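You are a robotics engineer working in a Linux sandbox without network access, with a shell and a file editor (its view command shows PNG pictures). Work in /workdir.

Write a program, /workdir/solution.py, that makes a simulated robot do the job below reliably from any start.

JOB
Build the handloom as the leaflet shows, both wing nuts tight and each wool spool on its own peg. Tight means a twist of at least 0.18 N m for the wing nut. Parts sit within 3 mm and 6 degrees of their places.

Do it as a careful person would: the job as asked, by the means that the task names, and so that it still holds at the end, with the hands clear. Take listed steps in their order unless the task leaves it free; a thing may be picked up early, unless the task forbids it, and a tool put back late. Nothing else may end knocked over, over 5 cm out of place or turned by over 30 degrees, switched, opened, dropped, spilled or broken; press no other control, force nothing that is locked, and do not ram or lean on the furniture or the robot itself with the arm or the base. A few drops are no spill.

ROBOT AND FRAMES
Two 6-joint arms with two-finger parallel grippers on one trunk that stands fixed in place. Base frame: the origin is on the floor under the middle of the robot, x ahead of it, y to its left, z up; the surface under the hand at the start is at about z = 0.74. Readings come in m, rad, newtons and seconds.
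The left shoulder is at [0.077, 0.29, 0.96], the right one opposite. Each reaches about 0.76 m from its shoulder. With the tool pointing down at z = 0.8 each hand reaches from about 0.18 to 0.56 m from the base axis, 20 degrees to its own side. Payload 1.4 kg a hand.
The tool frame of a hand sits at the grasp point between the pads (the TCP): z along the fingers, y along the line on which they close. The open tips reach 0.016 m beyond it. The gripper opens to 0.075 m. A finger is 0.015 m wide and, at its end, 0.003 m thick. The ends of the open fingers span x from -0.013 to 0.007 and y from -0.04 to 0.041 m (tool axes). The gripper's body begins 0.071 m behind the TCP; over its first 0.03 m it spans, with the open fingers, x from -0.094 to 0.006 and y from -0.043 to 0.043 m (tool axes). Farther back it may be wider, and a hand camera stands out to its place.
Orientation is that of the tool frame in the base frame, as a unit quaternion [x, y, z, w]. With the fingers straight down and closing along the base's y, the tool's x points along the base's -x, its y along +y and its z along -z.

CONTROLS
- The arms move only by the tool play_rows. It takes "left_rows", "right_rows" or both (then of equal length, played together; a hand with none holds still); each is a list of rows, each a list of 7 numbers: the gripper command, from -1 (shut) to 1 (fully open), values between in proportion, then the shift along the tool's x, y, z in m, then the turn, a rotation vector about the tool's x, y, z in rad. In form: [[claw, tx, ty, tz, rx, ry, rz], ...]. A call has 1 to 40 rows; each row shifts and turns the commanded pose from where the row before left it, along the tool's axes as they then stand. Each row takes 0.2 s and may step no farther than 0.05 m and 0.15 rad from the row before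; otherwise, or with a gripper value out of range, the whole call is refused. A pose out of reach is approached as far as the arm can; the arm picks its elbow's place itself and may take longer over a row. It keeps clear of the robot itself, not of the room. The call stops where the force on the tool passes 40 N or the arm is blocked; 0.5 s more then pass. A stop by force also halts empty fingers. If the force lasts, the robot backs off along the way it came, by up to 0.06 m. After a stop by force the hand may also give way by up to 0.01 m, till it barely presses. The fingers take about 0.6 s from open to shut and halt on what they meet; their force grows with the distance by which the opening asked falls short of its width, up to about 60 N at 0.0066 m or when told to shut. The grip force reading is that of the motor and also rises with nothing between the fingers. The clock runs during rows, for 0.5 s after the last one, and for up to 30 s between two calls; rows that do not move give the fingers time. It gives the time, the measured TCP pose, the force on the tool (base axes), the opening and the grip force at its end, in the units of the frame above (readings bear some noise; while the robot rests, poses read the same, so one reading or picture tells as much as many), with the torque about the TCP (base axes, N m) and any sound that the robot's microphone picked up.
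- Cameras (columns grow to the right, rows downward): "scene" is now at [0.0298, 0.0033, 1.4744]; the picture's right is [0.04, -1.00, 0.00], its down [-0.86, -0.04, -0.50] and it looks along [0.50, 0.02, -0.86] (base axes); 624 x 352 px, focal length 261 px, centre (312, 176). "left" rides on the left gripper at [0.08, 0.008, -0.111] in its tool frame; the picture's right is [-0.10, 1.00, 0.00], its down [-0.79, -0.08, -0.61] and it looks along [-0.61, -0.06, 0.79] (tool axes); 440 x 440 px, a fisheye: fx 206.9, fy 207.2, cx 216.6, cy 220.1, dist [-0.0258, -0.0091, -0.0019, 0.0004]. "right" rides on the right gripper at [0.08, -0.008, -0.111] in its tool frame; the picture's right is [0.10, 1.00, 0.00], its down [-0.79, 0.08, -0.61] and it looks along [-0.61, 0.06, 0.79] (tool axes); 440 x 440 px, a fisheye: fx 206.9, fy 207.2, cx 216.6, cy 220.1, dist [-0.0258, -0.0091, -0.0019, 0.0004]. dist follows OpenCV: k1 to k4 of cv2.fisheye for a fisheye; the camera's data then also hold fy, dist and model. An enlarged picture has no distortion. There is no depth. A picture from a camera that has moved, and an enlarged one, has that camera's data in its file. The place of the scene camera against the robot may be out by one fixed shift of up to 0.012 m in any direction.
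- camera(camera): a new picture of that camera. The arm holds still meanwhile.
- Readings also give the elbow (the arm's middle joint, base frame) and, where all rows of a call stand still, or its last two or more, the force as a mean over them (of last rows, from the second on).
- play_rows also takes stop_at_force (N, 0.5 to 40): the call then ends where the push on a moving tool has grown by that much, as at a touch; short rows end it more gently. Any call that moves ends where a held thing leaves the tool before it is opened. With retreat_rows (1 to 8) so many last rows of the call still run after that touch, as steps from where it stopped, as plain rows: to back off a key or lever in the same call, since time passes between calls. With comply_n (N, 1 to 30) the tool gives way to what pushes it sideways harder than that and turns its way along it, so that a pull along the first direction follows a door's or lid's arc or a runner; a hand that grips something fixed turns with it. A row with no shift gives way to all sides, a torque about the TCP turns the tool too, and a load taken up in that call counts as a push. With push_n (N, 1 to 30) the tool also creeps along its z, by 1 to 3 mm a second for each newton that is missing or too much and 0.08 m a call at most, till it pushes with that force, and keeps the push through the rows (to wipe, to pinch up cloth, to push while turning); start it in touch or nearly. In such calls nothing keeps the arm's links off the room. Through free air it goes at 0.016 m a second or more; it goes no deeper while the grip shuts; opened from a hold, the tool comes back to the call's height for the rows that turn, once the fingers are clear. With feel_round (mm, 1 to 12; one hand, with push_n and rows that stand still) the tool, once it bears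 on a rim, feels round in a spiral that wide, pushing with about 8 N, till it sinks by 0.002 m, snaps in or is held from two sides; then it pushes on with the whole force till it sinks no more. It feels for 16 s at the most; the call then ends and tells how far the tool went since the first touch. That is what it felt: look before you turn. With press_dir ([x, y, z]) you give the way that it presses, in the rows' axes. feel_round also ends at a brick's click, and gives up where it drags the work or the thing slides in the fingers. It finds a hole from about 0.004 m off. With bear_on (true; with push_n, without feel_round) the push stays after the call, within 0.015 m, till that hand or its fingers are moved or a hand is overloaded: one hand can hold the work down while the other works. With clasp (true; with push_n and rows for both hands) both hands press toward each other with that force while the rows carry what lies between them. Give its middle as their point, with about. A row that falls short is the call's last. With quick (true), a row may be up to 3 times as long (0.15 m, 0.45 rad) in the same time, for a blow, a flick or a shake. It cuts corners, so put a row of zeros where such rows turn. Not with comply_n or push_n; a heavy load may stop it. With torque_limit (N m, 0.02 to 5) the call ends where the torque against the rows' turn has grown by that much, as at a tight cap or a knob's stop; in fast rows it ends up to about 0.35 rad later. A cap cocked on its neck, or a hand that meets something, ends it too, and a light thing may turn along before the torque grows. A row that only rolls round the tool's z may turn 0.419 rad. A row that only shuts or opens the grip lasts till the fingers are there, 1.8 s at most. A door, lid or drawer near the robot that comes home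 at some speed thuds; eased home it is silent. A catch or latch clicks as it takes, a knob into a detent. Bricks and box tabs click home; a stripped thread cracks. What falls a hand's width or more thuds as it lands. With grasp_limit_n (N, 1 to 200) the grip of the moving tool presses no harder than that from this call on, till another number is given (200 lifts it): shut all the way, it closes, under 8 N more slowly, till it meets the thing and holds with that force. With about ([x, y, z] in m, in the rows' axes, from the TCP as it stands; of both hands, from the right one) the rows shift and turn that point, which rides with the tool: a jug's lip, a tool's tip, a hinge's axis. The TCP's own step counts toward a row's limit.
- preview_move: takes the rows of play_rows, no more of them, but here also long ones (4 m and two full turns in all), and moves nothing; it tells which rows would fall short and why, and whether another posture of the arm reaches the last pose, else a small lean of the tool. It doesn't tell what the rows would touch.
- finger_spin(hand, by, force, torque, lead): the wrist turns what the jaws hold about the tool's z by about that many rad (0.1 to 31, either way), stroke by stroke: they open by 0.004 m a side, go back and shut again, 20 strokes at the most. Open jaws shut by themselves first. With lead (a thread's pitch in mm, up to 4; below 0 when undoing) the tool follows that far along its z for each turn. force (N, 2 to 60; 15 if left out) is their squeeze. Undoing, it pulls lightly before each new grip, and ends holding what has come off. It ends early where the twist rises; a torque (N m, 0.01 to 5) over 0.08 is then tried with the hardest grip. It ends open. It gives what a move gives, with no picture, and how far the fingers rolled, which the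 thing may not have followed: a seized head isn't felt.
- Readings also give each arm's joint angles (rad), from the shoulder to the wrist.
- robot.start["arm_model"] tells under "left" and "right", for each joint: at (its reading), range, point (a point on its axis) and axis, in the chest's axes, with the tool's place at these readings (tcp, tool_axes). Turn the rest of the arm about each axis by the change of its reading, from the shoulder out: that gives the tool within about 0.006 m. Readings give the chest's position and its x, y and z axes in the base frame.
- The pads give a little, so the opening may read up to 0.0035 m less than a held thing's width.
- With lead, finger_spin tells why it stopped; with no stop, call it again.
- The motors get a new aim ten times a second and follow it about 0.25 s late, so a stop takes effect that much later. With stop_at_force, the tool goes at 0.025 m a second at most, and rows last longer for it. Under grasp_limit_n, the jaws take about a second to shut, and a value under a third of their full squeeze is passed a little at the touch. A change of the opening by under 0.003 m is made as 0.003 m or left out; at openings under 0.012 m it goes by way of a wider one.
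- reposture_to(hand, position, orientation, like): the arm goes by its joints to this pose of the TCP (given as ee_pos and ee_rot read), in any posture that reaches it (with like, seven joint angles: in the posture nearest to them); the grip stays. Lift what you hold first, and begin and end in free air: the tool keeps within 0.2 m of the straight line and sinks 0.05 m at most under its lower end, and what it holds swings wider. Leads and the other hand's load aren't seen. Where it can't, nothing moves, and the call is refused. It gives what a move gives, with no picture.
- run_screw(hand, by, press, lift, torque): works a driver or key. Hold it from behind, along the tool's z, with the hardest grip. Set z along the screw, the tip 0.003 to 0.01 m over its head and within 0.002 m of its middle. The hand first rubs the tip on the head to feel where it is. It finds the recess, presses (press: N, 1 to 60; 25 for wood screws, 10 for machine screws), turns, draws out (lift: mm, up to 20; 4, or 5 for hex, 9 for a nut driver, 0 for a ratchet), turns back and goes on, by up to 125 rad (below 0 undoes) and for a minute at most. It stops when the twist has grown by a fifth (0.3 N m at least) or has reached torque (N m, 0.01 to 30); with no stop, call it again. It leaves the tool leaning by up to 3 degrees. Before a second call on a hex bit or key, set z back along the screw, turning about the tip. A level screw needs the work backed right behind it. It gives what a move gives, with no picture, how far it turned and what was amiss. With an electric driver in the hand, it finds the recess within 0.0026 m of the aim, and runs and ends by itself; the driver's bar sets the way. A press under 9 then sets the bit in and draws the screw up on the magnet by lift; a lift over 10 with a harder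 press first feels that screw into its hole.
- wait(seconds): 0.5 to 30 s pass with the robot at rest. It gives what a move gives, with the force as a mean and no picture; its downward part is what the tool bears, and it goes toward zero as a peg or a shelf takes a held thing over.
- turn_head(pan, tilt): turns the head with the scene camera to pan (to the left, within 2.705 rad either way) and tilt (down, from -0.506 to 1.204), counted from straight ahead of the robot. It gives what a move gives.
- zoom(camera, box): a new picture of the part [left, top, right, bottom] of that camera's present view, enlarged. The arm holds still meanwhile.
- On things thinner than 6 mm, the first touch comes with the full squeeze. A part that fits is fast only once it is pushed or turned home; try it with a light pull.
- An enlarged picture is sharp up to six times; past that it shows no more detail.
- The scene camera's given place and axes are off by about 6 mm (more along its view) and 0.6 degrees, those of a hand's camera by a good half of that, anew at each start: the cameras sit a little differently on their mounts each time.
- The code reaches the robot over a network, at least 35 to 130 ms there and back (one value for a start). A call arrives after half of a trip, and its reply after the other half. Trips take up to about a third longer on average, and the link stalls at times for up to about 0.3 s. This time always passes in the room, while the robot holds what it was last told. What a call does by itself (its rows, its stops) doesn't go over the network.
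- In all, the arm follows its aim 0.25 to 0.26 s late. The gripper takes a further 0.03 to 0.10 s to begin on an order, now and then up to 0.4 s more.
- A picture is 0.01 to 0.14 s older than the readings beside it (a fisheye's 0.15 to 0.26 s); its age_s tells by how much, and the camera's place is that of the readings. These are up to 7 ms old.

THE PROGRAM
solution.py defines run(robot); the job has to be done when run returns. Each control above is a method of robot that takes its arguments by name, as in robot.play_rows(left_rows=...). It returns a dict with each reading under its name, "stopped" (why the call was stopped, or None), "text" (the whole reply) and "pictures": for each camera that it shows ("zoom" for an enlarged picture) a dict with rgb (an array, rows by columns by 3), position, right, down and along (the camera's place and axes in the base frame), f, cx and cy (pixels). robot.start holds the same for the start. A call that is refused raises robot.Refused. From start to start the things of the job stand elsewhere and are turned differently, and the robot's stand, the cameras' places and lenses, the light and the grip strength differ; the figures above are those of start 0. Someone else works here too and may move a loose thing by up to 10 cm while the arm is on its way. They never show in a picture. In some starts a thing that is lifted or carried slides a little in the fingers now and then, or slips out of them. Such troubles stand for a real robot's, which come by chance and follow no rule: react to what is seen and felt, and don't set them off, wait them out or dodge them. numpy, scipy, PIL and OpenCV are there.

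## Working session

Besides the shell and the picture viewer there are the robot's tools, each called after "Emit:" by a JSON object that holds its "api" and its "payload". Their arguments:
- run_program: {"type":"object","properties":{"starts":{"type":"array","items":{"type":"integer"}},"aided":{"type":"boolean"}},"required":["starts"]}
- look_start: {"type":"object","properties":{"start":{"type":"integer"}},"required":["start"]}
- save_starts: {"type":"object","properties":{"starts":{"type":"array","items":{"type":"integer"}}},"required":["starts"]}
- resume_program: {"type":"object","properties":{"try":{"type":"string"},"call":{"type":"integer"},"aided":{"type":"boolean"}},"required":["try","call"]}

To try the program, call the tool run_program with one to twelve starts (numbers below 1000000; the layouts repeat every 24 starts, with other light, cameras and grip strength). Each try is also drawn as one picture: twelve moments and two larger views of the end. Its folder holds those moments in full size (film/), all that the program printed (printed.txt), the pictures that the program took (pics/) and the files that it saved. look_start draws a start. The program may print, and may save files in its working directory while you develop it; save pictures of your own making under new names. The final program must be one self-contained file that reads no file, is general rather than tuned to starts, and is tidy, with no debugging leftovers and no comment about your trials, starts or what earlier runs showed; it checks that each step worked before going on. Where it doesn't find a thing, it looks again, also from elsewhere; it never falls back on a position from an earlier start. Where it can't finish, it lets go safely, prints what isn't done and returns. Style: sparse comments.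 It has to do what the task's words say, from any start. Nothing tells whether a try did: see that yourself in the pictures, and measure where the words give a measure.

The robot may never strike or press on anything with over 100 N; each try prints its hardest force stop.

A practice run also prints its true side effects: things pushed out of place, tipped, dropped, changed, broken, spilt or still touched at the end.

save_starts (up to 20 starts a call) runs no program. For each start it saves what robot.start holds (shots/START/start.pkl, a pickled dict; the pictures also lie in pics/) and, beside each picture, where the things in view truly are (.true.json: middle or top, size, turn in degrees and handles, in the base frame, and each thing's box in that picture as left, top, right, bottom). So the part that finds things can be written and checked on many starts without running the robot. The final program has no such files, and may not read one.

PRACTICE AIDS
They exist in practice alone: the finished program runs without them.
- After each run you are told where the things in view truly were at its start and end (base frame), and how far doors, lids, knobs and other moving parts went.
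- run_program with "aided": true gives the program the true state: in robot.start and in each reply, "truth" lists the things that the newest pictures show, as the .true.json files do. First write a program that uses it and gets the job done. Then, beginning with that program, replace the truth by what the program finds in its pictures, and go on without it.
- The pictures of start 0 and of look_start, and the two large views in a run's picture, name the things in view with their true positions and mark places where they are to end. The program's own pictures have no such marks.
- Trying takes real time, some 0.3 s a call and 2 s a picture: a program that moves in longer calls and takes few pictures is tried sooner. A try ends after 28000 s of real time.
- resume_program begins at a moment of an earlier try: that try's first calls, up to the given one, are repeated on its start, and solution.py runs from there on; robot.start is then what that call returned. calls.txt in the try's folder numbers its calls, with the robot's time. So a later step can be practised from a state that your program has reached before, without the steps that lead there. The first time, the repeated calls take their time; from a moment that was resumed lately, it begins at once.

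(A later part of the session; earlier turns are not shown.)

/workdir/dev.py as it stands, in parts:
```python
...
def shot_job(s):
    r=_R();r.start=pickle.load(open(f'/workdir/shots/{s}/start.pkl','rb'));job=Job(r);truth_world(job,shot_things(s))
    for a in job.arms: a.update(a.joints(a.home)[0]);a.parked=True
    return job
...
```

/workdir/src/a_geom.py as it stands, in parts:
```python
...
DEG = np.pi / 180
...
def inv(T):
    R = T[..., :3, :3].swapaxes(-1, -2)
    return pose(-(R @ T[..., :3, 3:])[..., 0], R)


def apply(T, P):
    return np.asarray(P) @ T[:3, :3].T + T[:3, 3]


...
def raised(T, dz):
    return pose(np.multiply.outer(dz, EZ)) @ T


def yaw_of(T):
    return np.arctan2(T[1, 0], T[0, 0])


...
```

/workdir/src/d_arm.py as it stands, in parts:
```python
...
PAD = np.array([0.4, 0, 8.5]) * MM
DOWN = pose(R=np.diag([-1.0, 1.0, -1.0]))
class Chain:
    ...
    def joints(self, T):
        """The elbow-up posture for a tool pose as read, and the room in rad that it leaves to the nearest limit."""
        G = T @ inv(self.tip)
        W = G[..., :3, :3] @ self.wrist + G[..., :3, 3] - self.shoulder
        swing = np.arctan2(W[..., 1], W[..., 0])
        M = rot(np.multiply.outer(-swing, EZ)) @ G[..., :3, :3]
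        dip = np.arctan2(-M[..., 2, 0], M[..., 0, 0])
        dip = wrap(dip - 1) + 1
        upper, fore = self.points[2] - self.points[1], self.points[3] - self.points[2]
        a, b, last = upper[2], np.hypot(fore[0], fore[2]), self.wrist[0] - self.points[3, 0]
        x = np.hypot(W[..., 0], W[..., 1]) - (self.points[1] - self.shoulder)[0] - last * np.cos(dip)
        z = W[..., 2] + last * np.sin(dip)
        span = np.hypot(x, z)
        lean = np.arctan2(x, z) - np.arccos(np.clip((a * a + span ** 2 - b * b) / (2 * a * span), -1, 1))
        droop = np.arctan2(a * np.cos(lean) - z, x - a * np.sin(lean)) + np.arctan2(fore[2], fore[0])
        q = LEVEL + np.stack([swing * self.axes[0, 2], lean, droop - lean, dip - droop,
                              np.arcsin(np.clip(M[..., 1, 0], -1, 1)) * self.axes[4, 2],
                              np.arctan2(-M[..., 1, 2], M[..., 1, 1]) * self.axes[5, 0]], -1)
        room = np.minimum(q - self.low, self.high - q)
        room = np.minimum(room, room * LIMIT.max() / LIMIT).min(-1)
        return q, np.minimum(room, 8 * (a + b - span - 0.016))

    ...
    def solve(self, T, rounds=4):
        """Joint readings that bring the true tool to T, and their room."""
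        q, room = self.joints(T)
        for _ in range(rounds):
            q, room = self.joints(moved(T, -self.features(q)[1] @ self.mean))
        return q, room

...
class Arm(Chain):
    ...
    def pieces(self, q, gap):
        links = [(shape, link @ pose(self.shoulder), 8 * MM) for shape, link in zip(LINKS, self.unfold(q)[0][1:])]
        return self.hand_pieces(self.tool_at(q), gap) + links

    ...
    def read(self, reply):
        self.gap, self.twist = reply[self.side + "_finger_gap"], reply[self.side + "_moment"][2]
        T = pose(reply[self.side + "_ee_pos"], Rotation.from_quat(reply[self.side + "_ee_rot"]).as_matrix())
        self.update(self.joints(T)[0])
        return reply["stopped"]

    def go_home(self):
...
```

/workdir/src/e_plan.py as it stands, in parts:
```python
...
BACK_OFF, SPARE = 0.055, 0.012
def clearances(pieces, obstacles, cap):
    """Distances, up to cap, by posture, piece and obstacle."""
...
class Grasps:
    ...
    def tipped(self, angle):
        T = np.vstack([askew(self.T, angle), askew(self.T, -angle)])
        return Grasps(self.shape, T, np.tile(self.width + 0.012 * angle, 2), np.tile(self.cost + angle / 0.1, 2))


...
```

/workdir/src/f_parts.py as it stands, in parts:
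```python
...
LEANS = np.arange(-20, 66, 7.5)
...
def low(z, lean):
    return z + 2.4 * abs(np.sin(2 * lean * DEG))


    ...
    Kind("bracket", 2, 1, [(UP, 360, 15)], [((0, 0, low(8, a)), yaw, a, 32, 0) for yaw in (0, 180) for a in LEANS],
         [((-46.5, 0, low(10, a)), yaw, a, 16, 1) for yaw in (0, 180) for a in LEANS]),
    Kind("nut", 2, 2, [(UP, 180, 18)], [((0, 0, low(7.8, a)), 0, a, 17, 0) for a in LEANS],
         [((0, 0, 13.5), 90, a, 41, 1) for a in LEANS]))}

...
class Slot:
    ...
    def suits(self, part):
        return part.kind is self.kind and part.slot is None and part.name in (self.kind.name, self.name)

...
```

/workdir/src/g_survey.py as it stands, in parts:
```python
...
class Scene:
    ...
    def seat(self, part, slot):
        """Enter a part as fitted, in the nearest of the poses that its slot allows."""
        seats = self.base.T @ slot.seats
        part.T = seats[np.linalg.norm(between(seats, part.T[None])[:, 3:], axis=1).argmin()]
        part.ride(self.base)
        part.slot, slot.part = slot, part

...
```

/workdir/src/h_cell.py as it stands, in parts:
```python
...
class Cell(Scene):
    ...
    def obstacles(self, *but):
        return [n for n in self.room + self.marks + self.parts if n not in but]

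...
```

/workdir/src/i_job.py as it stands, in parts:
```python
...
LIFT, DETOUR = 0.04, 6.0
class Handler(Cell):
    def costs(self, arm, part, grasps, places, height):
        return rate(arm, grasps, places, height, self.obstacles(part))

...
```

```bash
cd /workdir && cat hook.py dev.py; cat /tmp/p.py; cat /tmp/sv.py; cat crop.py mont.py
```

```text
# ======================= development hooks (never in the final file)
import pickle, time, traceback, os, sys
from PIL import Image
np.set_printoptions(precision=2,suppress=True,linewidth=200)
LOG=[None];OFF=np.zeros(3)
def log(*a):
    if LOG[0] is None: LOG[0]=open('log.txt','w')
    print(ROBOT[0].calls,*[(x*1e3 if isinstance(x,(np.ndarray,np.floating)) else x) for x in a],file=LOG[0],flush=True)
ROBOT=[None]
class Proxy:
    def __init__(s,r,calls=0): s.r=r;s.start=r.start;s.Refused=r.Refused;s.calls=calls;s.truth=r.start.get('truth');s.last=None
    def __getattr__(s,k):
        if k.startswith('__'): raise AttributeError(k)
        def f(**kw):
            out=getattr(s.r,k)(**kw);s.calls+=1
            if out.get('truth'): s.truth=out['truth']
            if k not in('camera','zoom'): s.last=out
            if out.get('stopped'): log('STOPPED',k,out['stopped'])
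            s.text=out['text']
            for line in out['text'].split('\n'):
                if any(w in line for w in('short','reach','could')): log('TEXT',line)
                if any(w in line for w in('sound','heard','thud','click','crack')): log('SOUND',line)
            return out
        return f
def draw(view,nodes,blockers=(),scale=1.5,spacing=3):
    im=cv2.resize(view.rgb.astype(np.uint8),None,fx=scale,fy=scale,interpolation=cv2.INTER_CUBIC)
    for node,P,T,w in outline(view,nodes,blockers,spacing):
        uv=(view.project(apply(node.T,P))+0.5)*scale-0.5
        for (u,v),k in zip(uv,w): cv2.circle(im,(int(round(u*16)),int(round(v*16))),11,(0,255,0) if k==1 else (255,0,255),-1,cv2.LINE_AA,4)
    return im
def flat(o,memo):
    if isinstance(o,Proxy): return ('robot',)
    if isinstance(o,Shape):
        for k,v in SHAPES.items():
            if v is o: return ('shape',k)
    if isinstance(o,Kind): return ('kind',o.name)
    if isinstance(o,(Node,Cell,Chain,Slot,Shape)):
        if id(o) not in memo:
            memo[id(o)]=None;memo[id(o)]=(type(o).__name__,{k:flat(v,memo) for k,v in o.__dict__.items() if k!='reply'})
        return ('obj',id(o))
    if isinstance(o,(list,tuple)): return ('list',[flat(x,memo) for x in o])
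    if isinstance(o,dict): return ('dict',[(flat(k,memo),flat(v,memo)) for k,v in o.items()])
    return ('val',o)
def unflat(root,memo):
    made={i:object.__new__(globals()[c]) for i,(c,_) in memo.items()}
    def u(x):
        t=x[0]
        return ROBOT[0] if t=='robot' else SHAPES[x[1]] if t=='shape' else KINDS[x[1]] if t=='kind' else made[x[1]] if t=='obj' else [u(y) for y in x[1]] if t=='list' else {u(a):u(b) for a,b in x[1]} if t=='dict' else x[1]
    for i,(c,d) in memo.items(): made[i].__dict__.update({k:u(v) for k,v in d.items()})
    return u(root)
def checkpoint(job,tag=''):
    memo={};root=flat(job,memo);pickle.dump((root,memo,ROBOT[0].calls),open('ck%d.pkl'%ROBOT[0].calls,'wb'));log('CHECKPOINT',tag)
def restore(path):
    root,memo,calls=pickle.load(open(path,'rb'));ROBOT[0].calls=calls;return unflat(root,memo)
def kind_of(n): return ([k for k in ('post','lower beam','top beam','bracket','rod','spool','nut') if k in n]+[None])[0]
def truth_pose(t):
    k=kind_of(t['name']);x,y,z=t['centre'];a=(t['yaw']+90)*DEG
    T=pose((x,y,z if k=='rod' else t['foot_top_z'][0]),yaw=a-(np.pi/2 if k=='nut' else 0))
    return T@pose((0.017,0,0)) if k=='bracket' else T
def truth_world(job,things):
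    rod=[t for t in things if 'rod' in t['name']][0];b=np.array(rod['centre'])-[0.075,-0.3195,0.015]
    job.tray.T=pose(b+[0.075,0,-0.006]);job.base.T=pose(b);job.leaflet.T=pose(b+[0.273,0,-0.006]);job.parts=[]
    for t in things:
        if kind_of(t['name']):
            p=Part(KINDS[kind_of(t['name'])],truth_pose(t));job.parts.append(p)
            if p.name=='spool': p.name=t['name'].replace(' wool','');p.colour=np.array(WOOL[p.name.split()[0]])
def truth_of(part):
    c=apply(part.T,part.shape.middle)-OFF;ts=[t for t in (ROBOT[0].truth or []) if kind_of(t['name'])==part.kind.name]
    if not ts: return 'no truth'
    t=min(ts,key=lambda t:norm(c-t['centre']));return 'est-true %s tilt %.1f/%s'%(((c-t['centre'])*1e3).round(1),tilt_of(part.T)/DEG,t['tilt'])
SAVE=dict(pics=True,raw=False)
_look=Cell.look
def dd(A,B):
    e=between(A,B);return str(np.r_[e[:3]*1e3,e[3:]/DEG].round(1))
def look(self,arm,foci=(),target=None,*a,**kw):
    t0=time.time();T0=arm.tool.T;got=[];old=arm.pictures;t1=target and target.T;h0=arm.held and arm.held.local;b0=self.base.T
    def pics(*f):
        v=old(*f);got.extend(v)
        if SAVE['raw']:
            del arm.pictures
            os.makedirs('raw',exist_ok=True);memo={};root=flat((self,arm,[{k:(x.astype(np.uint8) if k=='rgb' else x) for k,x in w.__dict__.items() if k!='maps'} for w in got],target),memo)
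            pickle.dump((root,memo),open('raw/%04d.pkl'%ROBOT[0].calls,'wb'))
        return v
    arm.pictures=pics
    try: return _look(self,arm,foci,target,*a,**kw)
    finally:
        arm.__dict__.pop('pictures',None)
        if got:
            n=ROBOT[0].calls
            log('look',arm.side[0],'agree %.2f'%agreement(self.marks+self.parts),'tool',dd(T0,arm.tool.T),'base',(self.base.p-b0[:3,3])[:2],('%s %d/%.2f d%s'%(target.name,target.points,target.match,dd(t1,target.T))+truth_of(target)) if target else '',('held %d/%.2f d%s '%(arm.held.points,arm.held.match,dd(h0,arm.held.local))+truth_of(arm.held)) if arm.held else '',['%s %.2f'%(p.name,p.match) for p in self.parts+self.marks if p.points>25 and p.match<0.5] or '','%.1fs'%(time.time()-t0))
            if SAVE['pics']:
                os.makedirs('o',exist_ok=True)
                Image.fromarray(np.hstack([draw(v,self.marks+self.parts+arm.tips,self.blockers(arm)) for v in got])).save('o/%04d.jpg'%n,quality=80)
Cell.look=look
_survey=Cell.survey
def survey(self):
    v=_survey(self);os.makedirs('o',exist_ok=True)
    Image.fromarray(draw(v,self.marks+self.parts,self.marks+self.parts,scale=1)).save('o/%04d_s.jpg'%ROBOT[0].calls,quality=85)
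    pickle.dump((v.rgb.astype(np.uint8),v.f,v.c,v.eye.T,ROBOT[0].truth),open('o/%04d_s.pkl'%ROBOT[0].calls,'wb'))
    ts=[t for t in ROBOT[0].truth or [] if 'base' in t['name']]
    if ts: OFF[:2]=(apply(self.base.T,self.base.shape.middle)-ts[0]['centre'])[:2];log('offset',OFF)
    return v
Cell.survey=survey
Scene.note=lambda self,*a:log(*a)
_work=Job.work_on
def work_on(self,slot):
    checkpoint(self,slot.name+' t=%.0f real=%.0f'%(ROBOT[0].last['time_s'] if ROBOT[0].last else 0,time.time()-T00));return _work(self,slot)
Job.work_on=work_on
T00=time.time()
_follow=Arm.follow
def follow(self,path,**kw):
    try: return _follow(self,path,**kw)
    finally:
        r=ROBOT[0].last
        log('  move',self.side[0],len(path),'miss',dd(self.tool_at(path[-1]),self.tool.T),'F',r.get(self.side+'_mean force',r[self.side+'_force']),'gap %.1f'%(self.gap*1e3))
Arm.follow=follow
def begin(robot,ck=None):
    ROBOT[0]=Proxy(robot)
    if ck: return restore(ck)
    job=Job(ROBOT[0]);job.prepare();return job
def guarded(f):
    def run(robot):
        try: f(robot)
        except Exception as e:
            log(traceback.format_exc());print('EXC',repr(e))
    return run
import glob, json, pickle, sys, time
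for _f in sorted(glob.glob('/workdir/src/*.py')):
    exec(compile(open(_f).read(),_f,'exec'))
from PIL import Image
np.set_printoptions(precision=2,suppress=True,linewidth=170)
def load(path):
    j=json.load(open(path[:-4]+'.json')); j={k:(np.array(v) if isinstance(v,list) else v) for k,v in j.items()}
    j['rgb']=np.array(Image.open(path).convert('RGB')); return j
def draw(view,nodes,blockers=(),scale=2,spacing=3):
    im=cv2.resize(view.rgb.astype(np.uint8),None,fx=scale,fy=scale,interpolation=cv2.INTER_CUBIC)
    for node,P,T,w in outline(view,nodes,blockers,spacing):
        uv=(view.project(apply(node.T,P))+0.5)*scale-0.5
        for (u,v),k in zip(uv,w): cv2.circle(im,(int(round(u*16)),int(round(v*16))),14,(0,255,0) if k==1 else (255,0,255),-1,cv2.LINE_AA,4)
    return im
def save(name,ims,cols=2):
    h=max(i.shape[0] for i in ims);w=max(i.shape[1] for i in ims);rows=(len(ims)+cols-1)//cols
    M=np.zeros((h*rows,w*cols,3),np.uint8)
    for k,i in enumerate(ims): M[(k//cols)*h:(k//cols)*h+i.shape[0],(k%cols)*w:(k%cols)*w+i.shape[1]]=i
    Image.fromarray(M).save('/workdir/v/'+name+'.png')
_d,_s=draw,save
_h=open('/workdir/hook.py').read();exec(compile(_h[:_h.index("SAVE=dict")],'hook','exec'));draw2=draw;draw,save=_d,_s
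def raw(path):
    root,memo=pickle.load(open(path,'rb'))
    job,arm,vs,target=unflat(root,memo);views=[]
    for d in vs:
        v=object.__new__(View);v.__dict__.update(d);v.rgb=v.rgb.astype(np.float32);v.maps={};views.append(v)
    for a in job.arms:
        for n,(s,_,_) in zip(a.body,[(FINGERS[x][k],0,0) for k in (0,1) for x in (1,-1)]): n.shape=s
    return job,arm,views,target
class _R: calls=0
def ck(path):
    ROBOT[0]=_R();return restore(path)

def shot_things(s):
    th={}
    for c in ['scene','left','right']:
        for t in json.load(open(f'/workdir/shots/{s}/pics/000_{c}.true.json'))['things']: th[(t['name'],tuple(t['centre']))]=t
    return list(th.values())
def shot_job(s):
    r=_R();r.start=pickle.load(open(f'/workdir/shots/{s}/start.pkl','rb'));job=Job(r);truth_world(job,shot_things(s))
    for a in job.arms: a.update(a.joints(a.home)[0]);a.parked=True
    return job
Scene.note=lambda s,*a:print(*[x*1e3 if isinstance(x,(np.ndarray,np.floating)) else x for x in a])
# dry planning of the whole job: no robot
from dev import *
V=len(sys.argv)<3
def dry(s):
    job=shot_job(s);out=[];t0=time.time()
    notes=[];job.note=lambda *a:(notes.append(a),V and Scene.note(job,*a))
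    def travel(arm,T):
        job.park(job.other(arm))
        way=route(arm,arm.postures(T[None])[0],job.obstacles(arm.held)+job.other(arm).body);arm.parked=False;arm.update(way[-1])
    job.travel=travel
    def put(arm,T): arm.update(arm.postures(T[None])[0])
    for a in job.arms:
        a.go_home=lambda a=a:setattr(a,'parked',True)
        a.follow=lambda p,a=a:a.update(p[-1])
        def jaws(g,a=a,**k): a.gap=min(g,.075);a.update(a.q)
        a.jaws=jaws
    def take(arm,part,grasp,width,way):
        arm.jaws(width+SPARE);travel(arm,backed(part.T@grasp,way,BACK_OFF));put(arm,part.T@grasp);arm.jaws(width-.001)
        part.ride(arm.tool);arm.held=part;arm.glide(raised(arm.tool.T,LIFT),.01);job.withdraw(arm)
    def lower(arm,seat,gates,keys):
        T=job.base.T@seat@inv(arm.held.local);travel(arm,raised(T,gates[0,0]+.018));put(arm,T)
    job.take,job.lower=take,lower;job.look=lambda *a,**k:None;job.inspect=lambda *a:None
    for slot in job.slots:
        txt=slot.name[:9].replace(' ','_')+':';t1=time.time()
        try:
            for k in range(4):
                if slot.part: break
                job.work_on(slot) if any(map(slot.suits,job.parts)) else (_ for _ in ()).throw(Setback('missing'))
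                job.work_on(slot)
            txt+='>'.join(n[2][0]+n[3]+(n[7][3:] if abs(float(n[7][3:]))>1 else '') for n in notes if n[0]=='plan')
            if slot.kind.name=='nut' and slot.part:
                nut=slot.part;w,_=job.wrench(nut);side,lean,h,n=job.next_stroke(nut,w,None,False);ok=np.isfinite(w)
                txt+='(t%d %s%d n%d any %d)'%([n for n in notes if n[0]=='deliver'][-1][2],'lr'[side],lean,n,ok.any((0,2)).sum()*5)
        except Setback as e:
            txt+='FAIL '+str(e)
            for a in job.arms:
                if a.held: a.held.ride(None);a.held=None
                a.update(a.joints(a.home)[0]);a.parked=True
        if not slot.part:
            ps=[p for p in job.parts if slot.suits(p)]
            if ps: ps[0].T=job.base.T@slot.seats[0];job.seat(ps[0],slot)
        notes.clear();out.append(txt+(' %.0fs'%(time.time()-t1) if time.time()-t1>15 else ''))
    print('==',s,(job.base.p[:2]*1e3).round(),'%.0f s'%(time.time()-t0),' '.join(out),flush=True)
for s in map(int,sys.argv[1:]): dry(s)
from dev import *
Scene.note=lambda s,*a: VERB and print(*[x*1e3 if isinstance(x,np.ndarray) else x for x in a])
VERB=len(sys.argv)<4
ims=[]
if os.environ.get("NORACK"):
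    for k in ("lower beam","top beam","rod"): KINDS[k].racks=[]
for s in map(int,sys.argv[1:]):
    sc,big,truth=pickle.load(open(f'mos/{s}.pkl','rb'));t0=time.time()
    mid=dict(big,rgb=cv2.resize(big['rgb'],None,fx=.5,fy=.5,interpolation=cv2.INTER_AREA),f=big['f']/2,cx=big['cx']/2,cy=big['cy']/2)
    eye=Node('head',camera_pose(big));view=overhead([View(mid,eye)],np.array([0.15,-0.74]),np.array([0.9,0.66]))
    S=Scene();sures=[];S.note=lambda *a:sures.append(a[2])
    S.update(view,[])
    rod=[t for t in truth if 'rod' in t['name']][0];off=np.array(rod['centre'])-[0,-0.3195,0.021]-S.tray.p
    print('==',s,'%.1f s'%(time.time()-t0),np.array([n.match for n in S.marks]),'leaflet %.2f'%S.leaflet.match,apply(inv(S.tray.T),S.leaflet.p)*1e3,'%.0f'%(yaw_of(S.leaflet.T)/DEG),'off',off*1e3,len(S.parts),' '.join(sures))
    txt=[]
    for p in S.parts:
        c=apply(p.T,p.shape.middle)+off;t=min([t for t in truth if kind_of(t['name'])==p.kind.name],key=lambda t:norm(c-t['centre']))
        e=wrap(yaw_of(p.T)-yaw_of(truth_pose(t)),2*np.pi/{'post':4,'bracket':1}.get(p.kind.name,2))/DEG*(p.kind.name!='spool')
        txt.append('%s %.0f/%.0f%s'%(p.name[:3],norm(c-t['centre'])*1e3,e,' WRONG' if p.kind.name=='spool' and p.name[:3]!=t['name'][:3] else ''))
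    print('  ',' | '.join(txt))
    ims.append(draw(view,S.marks+S.parts+[S.leaflet],S.marks+S.parts,scale=1))
save('a',ims[:2],1)
import sys
from PIL import Image
# crop.py out cols size files... : right-most panel of overlays
fs=sys.argv[4:];cols=int(sys.argv[2]);s=int(sys.argv[3]);M=Image.new('RGB',(s*cols,s*((len(fs)+cols-1)//cols)))
for k,f in enumerate(fs):
    i=Image.open(f);i=i.crop((660,0,1320,660)).resize((s,s),Image.LANCZOS);M.paste(i,(k%cols*s,k//cols*s))
M.save(sys.argv[1])
import sys
from PIL import Image
def mont(out,files,cols=2,scale=1.0):
    ims=[Image.open(f).convert('RGB') for f in files]
    ims=[i.resize((int(i.width*scale),int(i.height*scale)),Image.LANCZOS) for i in ims]
    w=max(i.width for i in ims);h=max(i.height for i in ims)
    rows=(len(ims)+cols-1)//cols
    M=Image.new('RGB',(w*cols,h*rows))
    for k,i in enumerate(ims): M.paste(i,((k%cols)*w,(k//cols)*h))
    M.save(out)
if __name__=='__main__':
    mont(sys.argv[1],sys.argv[4:],int(sys.argv[2]),float(sys.argv[3]))
```

```bash
cd /workdir && python3 - <<'E'
import re
p='src/d_arm.py';s=open(p).read()
s=s.replace('''        return reply["stopped"]
''','''        return reply["stopped"] or ("out of reach" if "out of reach" in reply["text"] else None)
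''')
open(p,'w').write(s)
E
(timeout 550 ./py /tmp/p.py 1 3 6 11 19 > /tmp/pa.txt 2>&1 &) ; timeout 550 ./py /tmp/p.py 2 9 13 18 23 14 > /tmp/pb.txt 2>&1; cat /tmp/pa.txt /tmp/pb.txt
```

```text
== 1 [430. -89.] 26 s left_post:r0.1 right_pos:r0.2 lower_bea:r4.6 -18 right_bra:r3.8 left_brac:l8.6>r1.6 heddle_ro:r0.0 top_beam:r0.3 left_wing:r1.3(t6 r4 n20 any 205) right_win:r1.2(t7 r5 n20 any 160) red_spool:l0.1 blue_spoo:l0.1 cream_spo:l0.1 orange_sp:l0.1
== 3 [444.  46.] 17 s left_post:r0.5 right_pos:r0.2 lower_bea:FAIL no way to bring the lower beam right_bra:l1.6 left_brac:l4.1 heddle_ro:r0.0 top_beam:l1.1 left_wing:r1.4(t3 l5 n21 any 170) right_win:r1.9(t5 r5 n22 any 200) red_spool:r0.1 blue_spoo:l0.1 cream_spo:l0.1 orange_sp:l0.1
== 6 [ 380. -140.] 29 s left_post:r0.1 right_pos:r0.1 lower_bea:r3.6 6 right_bra:l6.9>r1.6 left_brac:l1.8 heddle_ro:r0.0 top_beam:r0.0 left_wing:r1.2(t6 r4 n22 any 220) right_win:r1.2(t8 r4 n19 any 160) red_spool:l0.1 blue_spoo:l0.1 cream_spo:l0.1 orange_sp:r0.3
== 11 [430. -89.] 26 s left_post:r0.1 right_pos:r0.2 lower_bea:r4.6 -18 right_bra:l8.8 6>r1.6 left_brac:FAIL no way to bring the left bracket heddle_ro:r0.0 top_beam:r0.3 left_wing:r1.4(t6 r4 n20 any 205) right_win:r1.3(t7 r5 n20 any 160) red_spool:l0.1 blue_spoo:l0.1 cream_spo:l0.1 orange_sp:l0.1
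== 19 [430. -39.] 21 s left_post:r0.2 right_pos:r0.2 lower_bea:FAIL no way to bring the lower beam right_bra:l7.4>r1.7 left_brac:l5.8 -6 heddle_ro:r0.0 top_beam:r0.6 left_wing:r2.1(t4 r4 n21 any 205) right_win:r2.1(t6 r5 n22 any 180) red_spool:l0.1 blue_spoo:l0.1 cream_spo:l0.1 orange_sp:l0.1
== 2 [380. -39.] 39 s left_post:r0.1 right_pos:r0.1 lower_bea:l3.1 right_bra:l7.7>r1.7 left_brac:l10.2>r2.0 heddle_ro:r0.0 top_beam:r0.0 left_wing:r1.3(t4 r4 n21 any 220) right_win:r2.4(t8 r4 n19 any 205) red_spool:l0.1 blue_spoo:l0.1 cream_spo:l0.1 orange_sp:r0.2
== 9 [380. -39.] 25 s left_post:r0.1 right_pos:r0.1 lower_bea:l3.0 right_bra:l2.9 left_brac:l2.8 heddle_ro:r0.0 top_beam:r0.0 left_wing:r1.3(t4 r4 n21 any 220) right_win:FAIL no way to bring the right wing nut red_spool:l0.1 blue_spoo:l0.1 cream_spo:l0.1 orange_sp:l0.1
== 13 [380. -39.] 29 s left_post:r0.1 right_pos:r0.1 lower_bea:r3.5 right_bra:l9.6>r1.7 left_brac:FAIL no way to bring the left bracket heddle_ro:r0.0 top_beam:r0.0 left_wing:r4.8(t0 r5 n13 any 220) right_win:FAIL missing red_spool:l0.1 blue_spoo:l0.1 cream_spo:l0.1 orange_sp:l0.1
== 18 [ 330. -140.] 36 s left_post:r0.1 right_pos:r0.1 lower_bea:r2.9 6 right_bra:l6.9>r1.6 left_brac:l7.9>r1.6 heddle_ro:r0.0 top_beam:r0.0 left_wing:r1.2(t6 r4 n22 any 240) right_win:FAIL no way to bring the right wing nut red_spool:l0.1 blue_spoo:l0.7 cream_spo:l0.4 orange_sp:l0.7
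== 23 [ 380. -140.] 24 s left_post:r0.1 right_pos:r0.1 lower_bea:r3.6 6 right_bra:r2.3 left_brac:l9.2>l1.6 heddle_ro:r0.0 top_beam:r0.0 left_wing:r1.7(t4 r4 n25 any 220) right_win:r1.8(t8 r4 n19 any 160) red_spool:l0.1 blue_spoo:r0.1 cream_spo:l0.1 orange_sp:r0.1
== 14 [380.  60.] 19 s left_post:r0.3 right_pos:r0.1 lower_bea:r3.1 right_bra:l1.6 left_brac:l1.8 heddle_ro:r0.0 top_beam:l0.0 left_wing:r1.4(t4 l4 n22 any 205) right_win:FAIL no way to bring the right wing nut red_spool:l0.1 blue_spoo:l0.1 cream_spo:l0.1 orange_sp:l0.1
```

```bash
cd /workdir && sed -i 's/8 \* (a + b - span - 0.016)/18 * (a + b - span - 0.007)/' src/d_arm.py && cat > /tmp/q.py <<'E'
from dev import *
for s in (9,18,14,11,13):
    job=shot_job(s)
    print(s,job.base.p*1e3)
    for p in job.parts:
        if p.kind.name in('nut','bracket','spool'): print('  ',p.name,(p.p*1e3).round(),'%.0f'%(yaw_of(p.T)/DEG), 'tray',apply(inv(job.tray.T),p.p)*1e3)
E
./py /tmp/q.py; ./py /tmp/p.py 3 19
```

```text
9 [380.  -39.5 746. ]
   bracket [581. 294. 746.] -9 tray [125.79 333.84   6.  ]
   bracket [489. 260. 746.] -99 tray [ 34.34 299.71   6.  ]
   red spool [314. 242. 746.] -125 tray [-141.   281.5    6. ]
   blue spool [459. 154. 746.] -68 tray [  4.  193.5   6. ]
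   cream spool [433. 306. 746.] 73 tray [-22.  345.5   6. ]
   orange spool [703. 231. 740.] -171 tray [248.  270.5   0. ]
   nut [ 431. -503.  740.] -14 tray [ -24.  -463.5    0. ]
   nut [ 264. -243.  740.] -45 tray [-191.  -203.5    0. ]
18 [ 330.  -139.5  746. ]
   bracket [454.  61. 746.] 143 tray [ 49.42 200.73   6.  ]
   bracket [482. 184. 746.] -144 tray [ 77.25 323.51   6.  ]
   red spool [348. 164. 746.] -90 tray [-57.  303.5   6. ]
   blue spool [556.  22. 746.] 119 tray [151.  161.5   6. ]
   cream spool [281.  74. 746.] -170 tray [-124.   213.5    6. ]
   orange spool [624. 165. 740.] -46 tray [219.  304.5   0. ]
   nut [211. -94. 740.] 50 tray [-194.    45.5    0. ]
   nut [ 357. -603.  740.] -80 tray [ -48.  -463.5    0. ]
14 [380.   60.5 746. ]
   bracket [554. 297. 746.] 78 tray [ 98.53 236.13   6.  ]
   bracket [575. 345. 746.] 0 tray [120.  284.5   6. ]
   red spool [437. 318. 746.] -125 tray [-18.  257.5   6. ]
   blue spool [450. 386. 746.] 17 tray [ -5.  325.5   6. ]
   cream spool [344. 274. 746.] 62 tray [-111.   213.5    6. ]
   orange spool [600. 404. 746.] 22 tray [145.  343.5   6. ]
   nut [261. -12. 738.] 3 tray [-194.   -72.5   -2. ]
   nut [ 417. -123.  746.] 4 tray [ -38.  -183.5    6. ]
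11 [430.  -89.5 746. ]
   bracket [589. 122. 746.] 60 tray [ 83.5  211.22   6.  ]
   bracket [583. 250. 746.] 12 tray [ 77.63 339.03   6.  ]
   red spool [505. 131. 746.] 118 tray [  0.  220.5   6. ]
   blue spool [420.  83. 746.] -28 tray [-85.  172.5   6. ]
   cream spool [427. 180. 746.] -56 tray [-78.  269.5   6. ]
   orange spool [704. 215. 740.] 122 tray [199.  304.5   0. ]
   nut [ 478. -368.  746.] 3 tray [ -27.  -278.5    6. ]
   nut [ 401. -517.  740.] -41 tray [-104.  -427.5    0. ]
13 [380.  -39.5 746. ]
   bracket [458. 160. 746.] -162 tray [  2.83 199.25   6.  ]
   bracket [711. 220. 740.] -84 tray [255.78 259.59   0.  ]
   red spool [305. 295. 746.] -17 tray [-150.   334.5    6. ]
   blue spool [501. 304. 746.] 51 tray [ 46.  343.5   6. ]
   cream spool [373. 188. 746.] -58 tray [-82.  227.5   6. ]
   orange spool [572. 252. 746.] -49 tray [117.  291.5   6. ]
   nut [ 309. -295.  746.] -24 tray [-146.  -255.5    6. ]
== 3 [444.  46.] 18 s left_post:r0.3 right_pos:r0.2 lower_bea:FAIL no way to bring the lower beam right_bra:l1.6 left_brac:l3.1 heddle_ro:r0.0 top_beam:l0.1 left_wing:r1.4(t4 l5 n21 any 175) right_win:r1.7(t5 r5 n23 any 205) red_spool:r0.1 blue_spoo:l0.1 cream_spo:l0.1 orange_sp:l0.1
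== 19 [430. -39.] 22 s left_post:r0.1 right_pos:r0.1 lower_bea:r4.1 -18 right_bra:l7.4>r1.7 left_brac:l4.5 heddle_ro:r0.0 top_beam:r0.1 left_wing:l2.1(t8 r4 n21 any 210) right_win:r2.1(t8 r5 n19 any 190) red_spool:l0.1 blue_spoo:l0.1 cream_spo:l0.1 orange_sp:l0.1
```

```bash
cd /workdir && cat > /tmp/q.py <<'E'
from dev import *
def why(job,part,places=None,gs=None):
    g=gs or part.kind.grasps;obs=job.obstacles(part)
    for arm in job.arms:
      for k,P in enumerate(part.T@part.kind.same if places is None else places):
        T=P@g.T;Q,room=arm.solve(T)
        d=clearances(arm.pieces(Q,g.width+SPARE),obs,0.02)
        for i in range(len(T)):
            if room[i]>-0.15:
                a,b=np.unravel_index(d[i].argmin(),d[i].shape)
                lim=np.minimum(Q[i]-arm.low,arm.high-Q[i]).argmin()
                print(arm.side[0],k,'w%.0f'%(g.width[i]*1e3),'lean %.0f'%(np.arccos(-g.T[i,2,2])/DEG),'h %.0f'%(yaw_of(T[i]@inv(DOWN))/DEG),'room %.2f j%d'%(room[i],lim),'d %.1f'%(d[i].min()*1e3),a,obs[b].name)
for s,i in ((9,1),(14,0)):
    job=shot_job(s);nut=[p for p in job.parts if p.kind.name=='nut'][i];print(s,nut.p)
    why(job,nut)
E
./py /tmp/q.py | awk 'NR%2==0 || !/room/' | head -70
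```

```text
9 [ 0.26 -0.24  0.74]
l 0 w17 lean 25 h -45 room 0.13 j2 d -6.5 5 stand
l 0 w17 lean 40 h -45 room 0.89 j1 d -16.8 5 stand
l 0 w17 lean 55 h -45 room 0.95 j1 d -29.1 8 stand
l 1 w41 lean 40 h -135 room -0.11 j2 d -4.3 0 tray
l 1 w41 lean 55 h -135 room 0.17 j4 d -15.6 5 base
r 0 w17 lean 20 h -45 room 0.66 j2 d -4.3 0 tray
r 0 w17 lean 5 h -45 room 0.47 j2 d -3.7 0 tray
r 0 w17 lean 10 h -45 room 0.31 j2 d -3.3 0 tray
r 0 w17 lean 25 h -45 room 0.20 j2 d -17.8 5 stand
r 0 w17 lean 40 h -45 room 0.16 j2 d -28.1 5 stand
r 0 w17 lean 55 h -45 room 0.21 j2 d -31.3 5 stand
r 0 w41 lean 20 h 45 room 0.75 j3 d -3.7 1 tray
r 0 w41 lean 5 h 45 room 0.56 j2 d -4.0 1 tray
r 0 w41 lean 10 h 45 room 0.32 j2 d -4.1 1 tray
r 0 w41 lean 25 h 45 room 0.09 j2 d -6.5 5 stand
r 0 w41 lean 40 h 45 room -0.11 j2 d -16.8 5 stand
r 1 w17 lean 12 h 135 room 0.18 j2 d -11.2 4 stand
r 1 w17 lean 2 h 135 room -0.00 j5 d -1.6 1 tray
14 [ 0.26 -0.01  0.74]
l 0 w17 lean 12 h 3 room 0.64 j3 d -6.3 2 base
l 0 w17 lean 2 h 3 room 0.88 j3 d -11.5 5 stand
l 0 w17 lean 17 h 3 room 0.86 j5 d -40.7 5 stand
l 0 w17 lean 32 h 3 room 0.79 j5 d -60.4 5 stand
l 0 w17 lean 47 h 3 room 0.60 j4 d -68.9 5 stand
l 0 w17 lean 62 h 3 room 0.33 j4 d -57.0 8 stand
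l 1 w17 lean 12 h -177 room 0.03 j5 d -23.9 4 stand
l 1 w17 lean 2 h -177 room -0.08 j5 d 0.3 1 table
l 1 w41 lean 20 h -87 room 0.27 j3 d -1.6 0 tray
l 1 w41 lean 5 h -87 room 0.66 j3 d -1.3 0 tray
l 1 w41 lean 10 h -87 room 1.03 j3 d -1.4 0 tray
l 1 w41 lean 25 h -87 room 0.76 j2 d -1.9 0 floor
l 1 w41 lean 40 h -87 room 0.52 j2 d -2.4 0 floor
l 1 w41 lean 55 h -87 room 0.34 j2 d -2.4 0 floor
r 0 w17 lean 20 h 3 room 0.51 j3 d -7.9 3 base
r 0 w17 lean 5 h 3 room 0.79 j3 d -3.2 3 base
r 0 w17 lean 10 h 3 room 0.94 j2 d -26.3 5 stand
r 0 w17 lean 25 h 3 room 0.75 j2 d -50.9 5 stand
r 0 w17 lean 40 h 3 room 0.61 j2 d -65.5 5 stand
r 0 w17 lean 55 h 3 room 0.51 j2 d -64.4 5 stand
r 0 w41 lean 20 h 93 room 0.40 j3 d -1.7 1 floor
r 0 w41 lean 5 h 93 room 0.74 j3 d -1.6 1 tray
r 0 w41 lean 10 h 93 room 0.94 j2 d -1.7 1 tray
r 0 w41 lean 25 h 93 room 0.69 j2 d -1.9 1 floor
r 0 w41 lean 40 h 93 room 0.49 j2 d -2.4 1 floor
r 0 w41 lean 55 h 93 room 0.33 j2 d -6.7 5 tray
r 1 w17 lean 20 h -177 room -0.06 j5 d -36.6 4 stand
```

```bash
cd /workdir && ls shots/9/pics shots/14/pics | head -30; python3 mont.py v/a.png 2 1.5 shots/9/pics/000_scene.png shots/14/pics/000_scene.png shots/18/pics/000_scene.png shots/13/pics/000_scene.png
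```

```text
shots/14/pics:
000_left.json
000_left.png
000_left.true.json
000_right.json
000_right.png
000_right.true.json
000_scene.json
000_scene.png
000_scene.true.json

shots/9/pics:
000_left.json
000_left.png
000_left.true.json
000_right.json
000_right.png
000_right.true.json
000_scene.json
000_scene.png
000_scene.true.json
```

View /workdir/v/a.png

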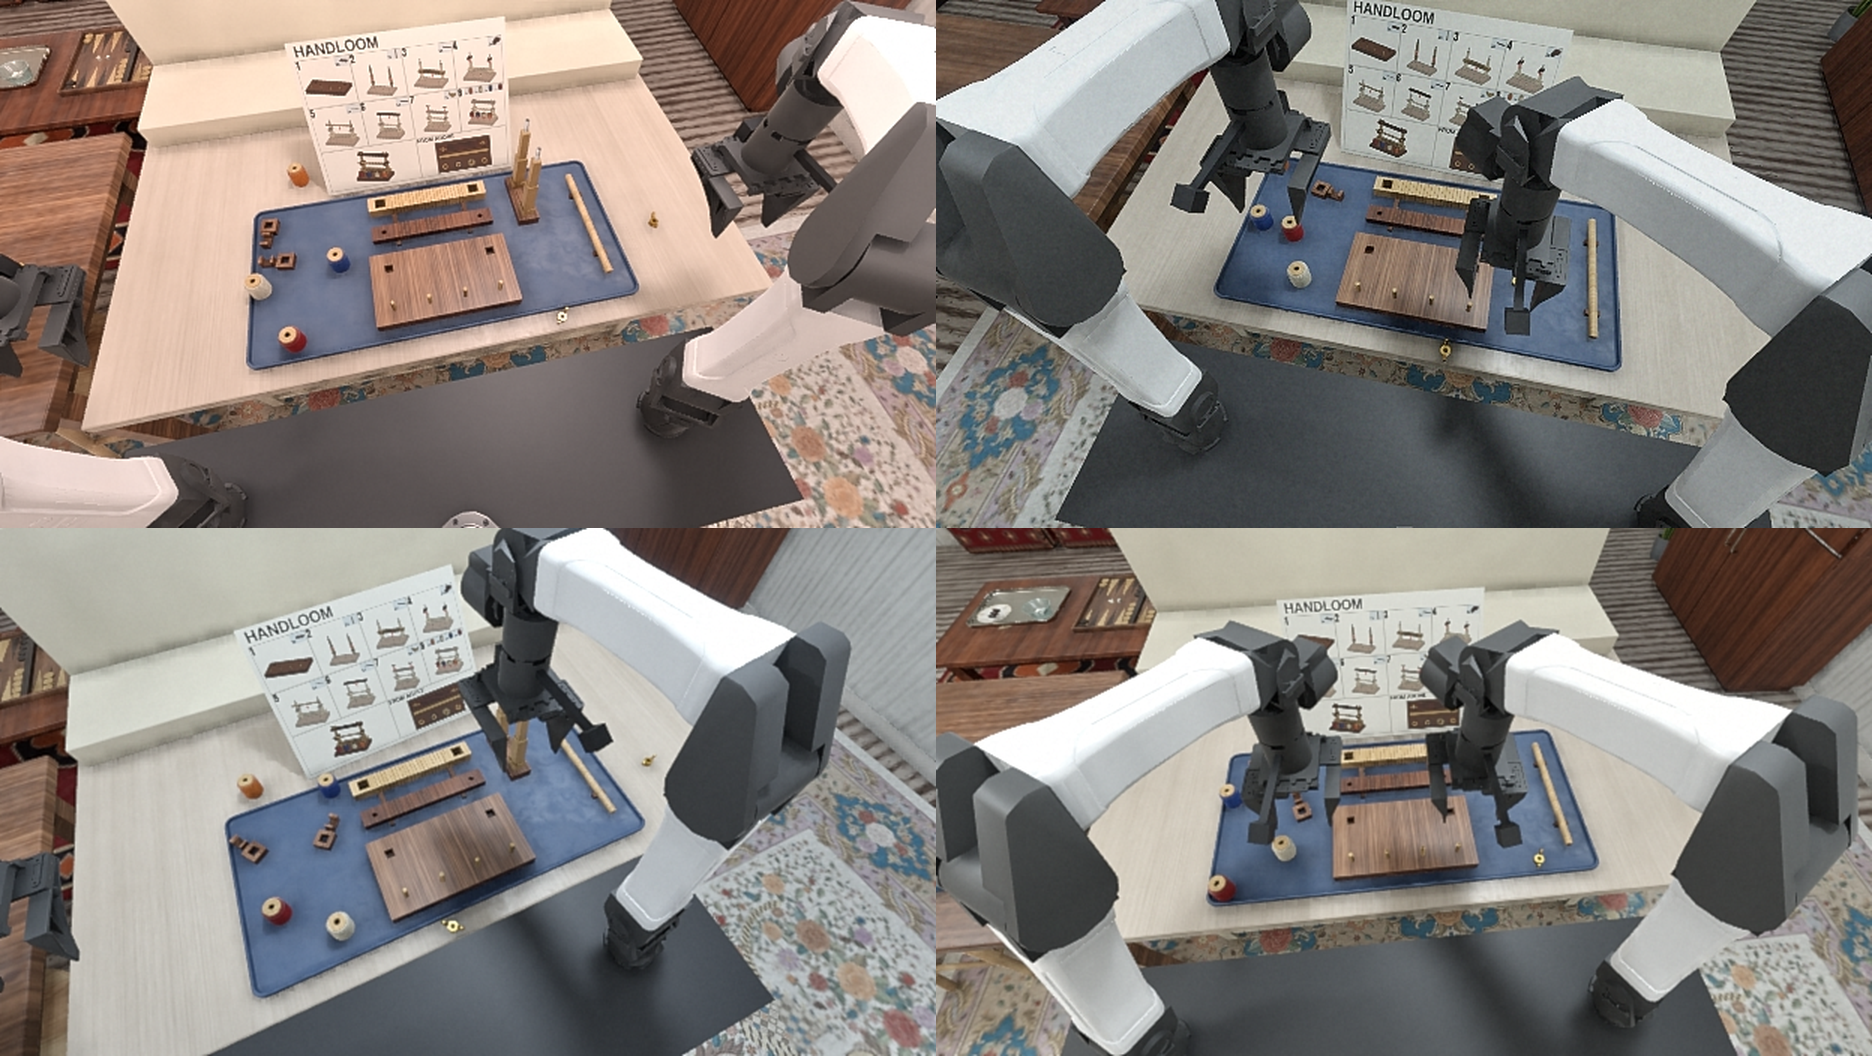

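```bash
cd /workdir && python3 - <<'E'
p='src/f_parts.py';s=open(p).read()
s=s.replace('''         [((-46.5, 0, low(10, a)), yaw, a, 16, 1) for yaw in (0, 180) for a in LEANS]),''','''         [((-46.5, 0, low(10, a)), yaw, a, 16, 1) for yaw in (0, 180) for a in LEANS],
         [((-17, 0, low(9, a)), yaw, a, 66, 1) for yaw in (90, -90) for a in LEANS]),''')
s=s.replace('''         [((0, 0, 13.5), 90, a, 41, 1) for a in LEANS]))}''','''         [((0, 0, 13.5), 90, a, 41, 1) for a in LEANS], [((x, 0, 16), 0, a, 3.6, 2.5) for x in (-16, 16) for a in LEANS]))}''')
open(p,'w').write(s)
E
(./py /tmp/p.py 9 18 14 > /tmp/pa.txt 2>&1 &) ; ./py /tmp/p.py 11 13 2 > /tmp/pb.txt 2>&1; sleep 15; cat /tmp/pa.txt /tmp/pb.txt
cat > /tmp/q2.py <<'E'
from dev import *
job=shot_job(3)
for slot in job.slots[:2]:
    p=[p for p in job.parts if slot.suits(p)][0];p.T=job.base.T@slot.seats[0];job.seat(p,slot)
part=[p for p in job.parts if p.kind.name=='lower beam'][0];print(part.p*1e3)
for ang in (12,18,24,30):
  g=part.kind.grasps.tipped(ang*DEG)
  for arm in job.arms:
    P=(part.T@part.kind.same)[:,None]@g.T
    r0=arm.solve(P.reshape(-1,4,4))[1];r1=arm.solve(raised(P.reshape(-1,4,4),LIFT))[1];r=np.minimum(r0,r1)
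    c,w=job.costs(arm,part,g,part.T@part.kind.same,LIFT);i=r.argmax()%len(g.T)
    print(ang,arm.side,'best room %.2f'%r.max(),(r>0).sum(),apply(g.T[i],PAD)*1e3,g.T[i,:3,2],'cost %.1f'%c.min(),np.isfinite(c).sum())
E
./py /tmp/q2.py
```

```text
== 9 [380. -39.] 24 s left_post:r0.1 right_pos:r0.1 lower_bea:l1.9 right_bra:l2.2 left_brac:l2.8 heddle_ro:r0.0 top_beam:r0.0 left_wing:r1.3(t6 r4 n22 any 220) right_win:r3.3(t0 r4 n19 any 210) red_spool:l0.1 blue_spoo:l0.1 cream_spo:l0.1 orange_sp:l0.1
== 18 [ 330. -140.] 38 s left_post:r0.1 right_pos:r0.1 lower_bea:r2.9 6 right_bra:l6.9>r1.6 left_brac:l7.9>r1.6 heddle_ro:r0.0 top_beam:r0.0 left_wing:r1.2(t6 r4 n22 any 240) right_win:FAIL no way to bring the right wing nut red_spool:l0.1 blue_spoo:l0.7 cream_spo:l0.4 orange_sp:l0.7
== 14 [380.  60.] 22 s left_post:r0.2 right_pos:r0.1 lower_bea:r1.9 right_bra:l1.6 left_brac:l1.6 heddle_ro:r0.0 top_beam:l0.0 left_wing:r1.3(t5 l4 n22 any 205) right_win:FAIL no way to bring the right wing nut red_spool:l0.1 blue_spoo:l0.1 cream_spo:l0.1 orange_sp:l0.1
== 11 [430. -89.] 27 s left_post:r0.1 right_pos:r0.1 lower_bea:r3.6 -18 right_bra:l7.3>r1.6 left_brac:l3.3 heddle_ro:r0.0 top_beam:r0.0 left_wing:r1.3(t5 r4 n23 any 205) right_win:r1.3(t7 r5 n20 any 160) red_spool:l0.1 blue_spoo:l0.1 cream_spo:l0.1 orange_sp:l0.1
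== 13 [380. -39.] 29 s left_post:r0.1 right_pos:r0.1 lower_bea:r2.0 right_bra:l7.4>l1.8 left_brac:FAIL no way to bring the left bracket heddle_ro:r0.0 top_beam:l0.0 left_wing:r3.0(t5 r4 n22 any 220) right_win:FAIL missing red_spool:l0.1 blue_spoo:l0.1 cream_spo:l0.1 orange_sp:l0.1
== 2 [380. -39.] 29 s left_post:r0.1 right_pos:r0.1 lower_bea:l1.9 right_bra:l3.7 left_brac:l8.9>r1.9 heddle_ro:r0.0 top_beam:l0.0 left_wing:r1.3(t6 r4 n22 any 220) right_win:r2.4(t8 r4 n19 any 210) red_spool:l0.1 blue_spoo:l0.1 cream_spo:l0.1 orange_sp:l0.1
[642.  46. 754.]
12 left best room -0.03 0 [  0.   -30.    10.97] [-0.1   0.89 -0.45] cost inf 0
12 right best room -0.03 0 [   0.   -105.     10.97] [ 0.1   0.89 -0.45] cost inf 0
18 left best room 0.32 73 [   0.   -105.     11.36] [-0.24  0.64 -0.73] cost 0.4 37
18 right best room 0.30 20 [   0.   -105.     10.97] [ 0.14  0.89 -0.44] cost 0.5 8
24 left best room 0.62 131 [  0.   -30.    11.39] [-0.27  0.74 -0.62] cost inf 0
24 right best room 0.57 53 [   0.   -105.     11.39] [ 0.27  0.74 -0.62] cost inf 0
30 left best room 0.72 159 [ 0.   30.   11.39] [-0.34  0.74 -0.59] cost inf 0
30 right best room 0.72 76 [  0.   -60.    11.39] [ 0.34  0.74 -0.59] cost inf 0
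```

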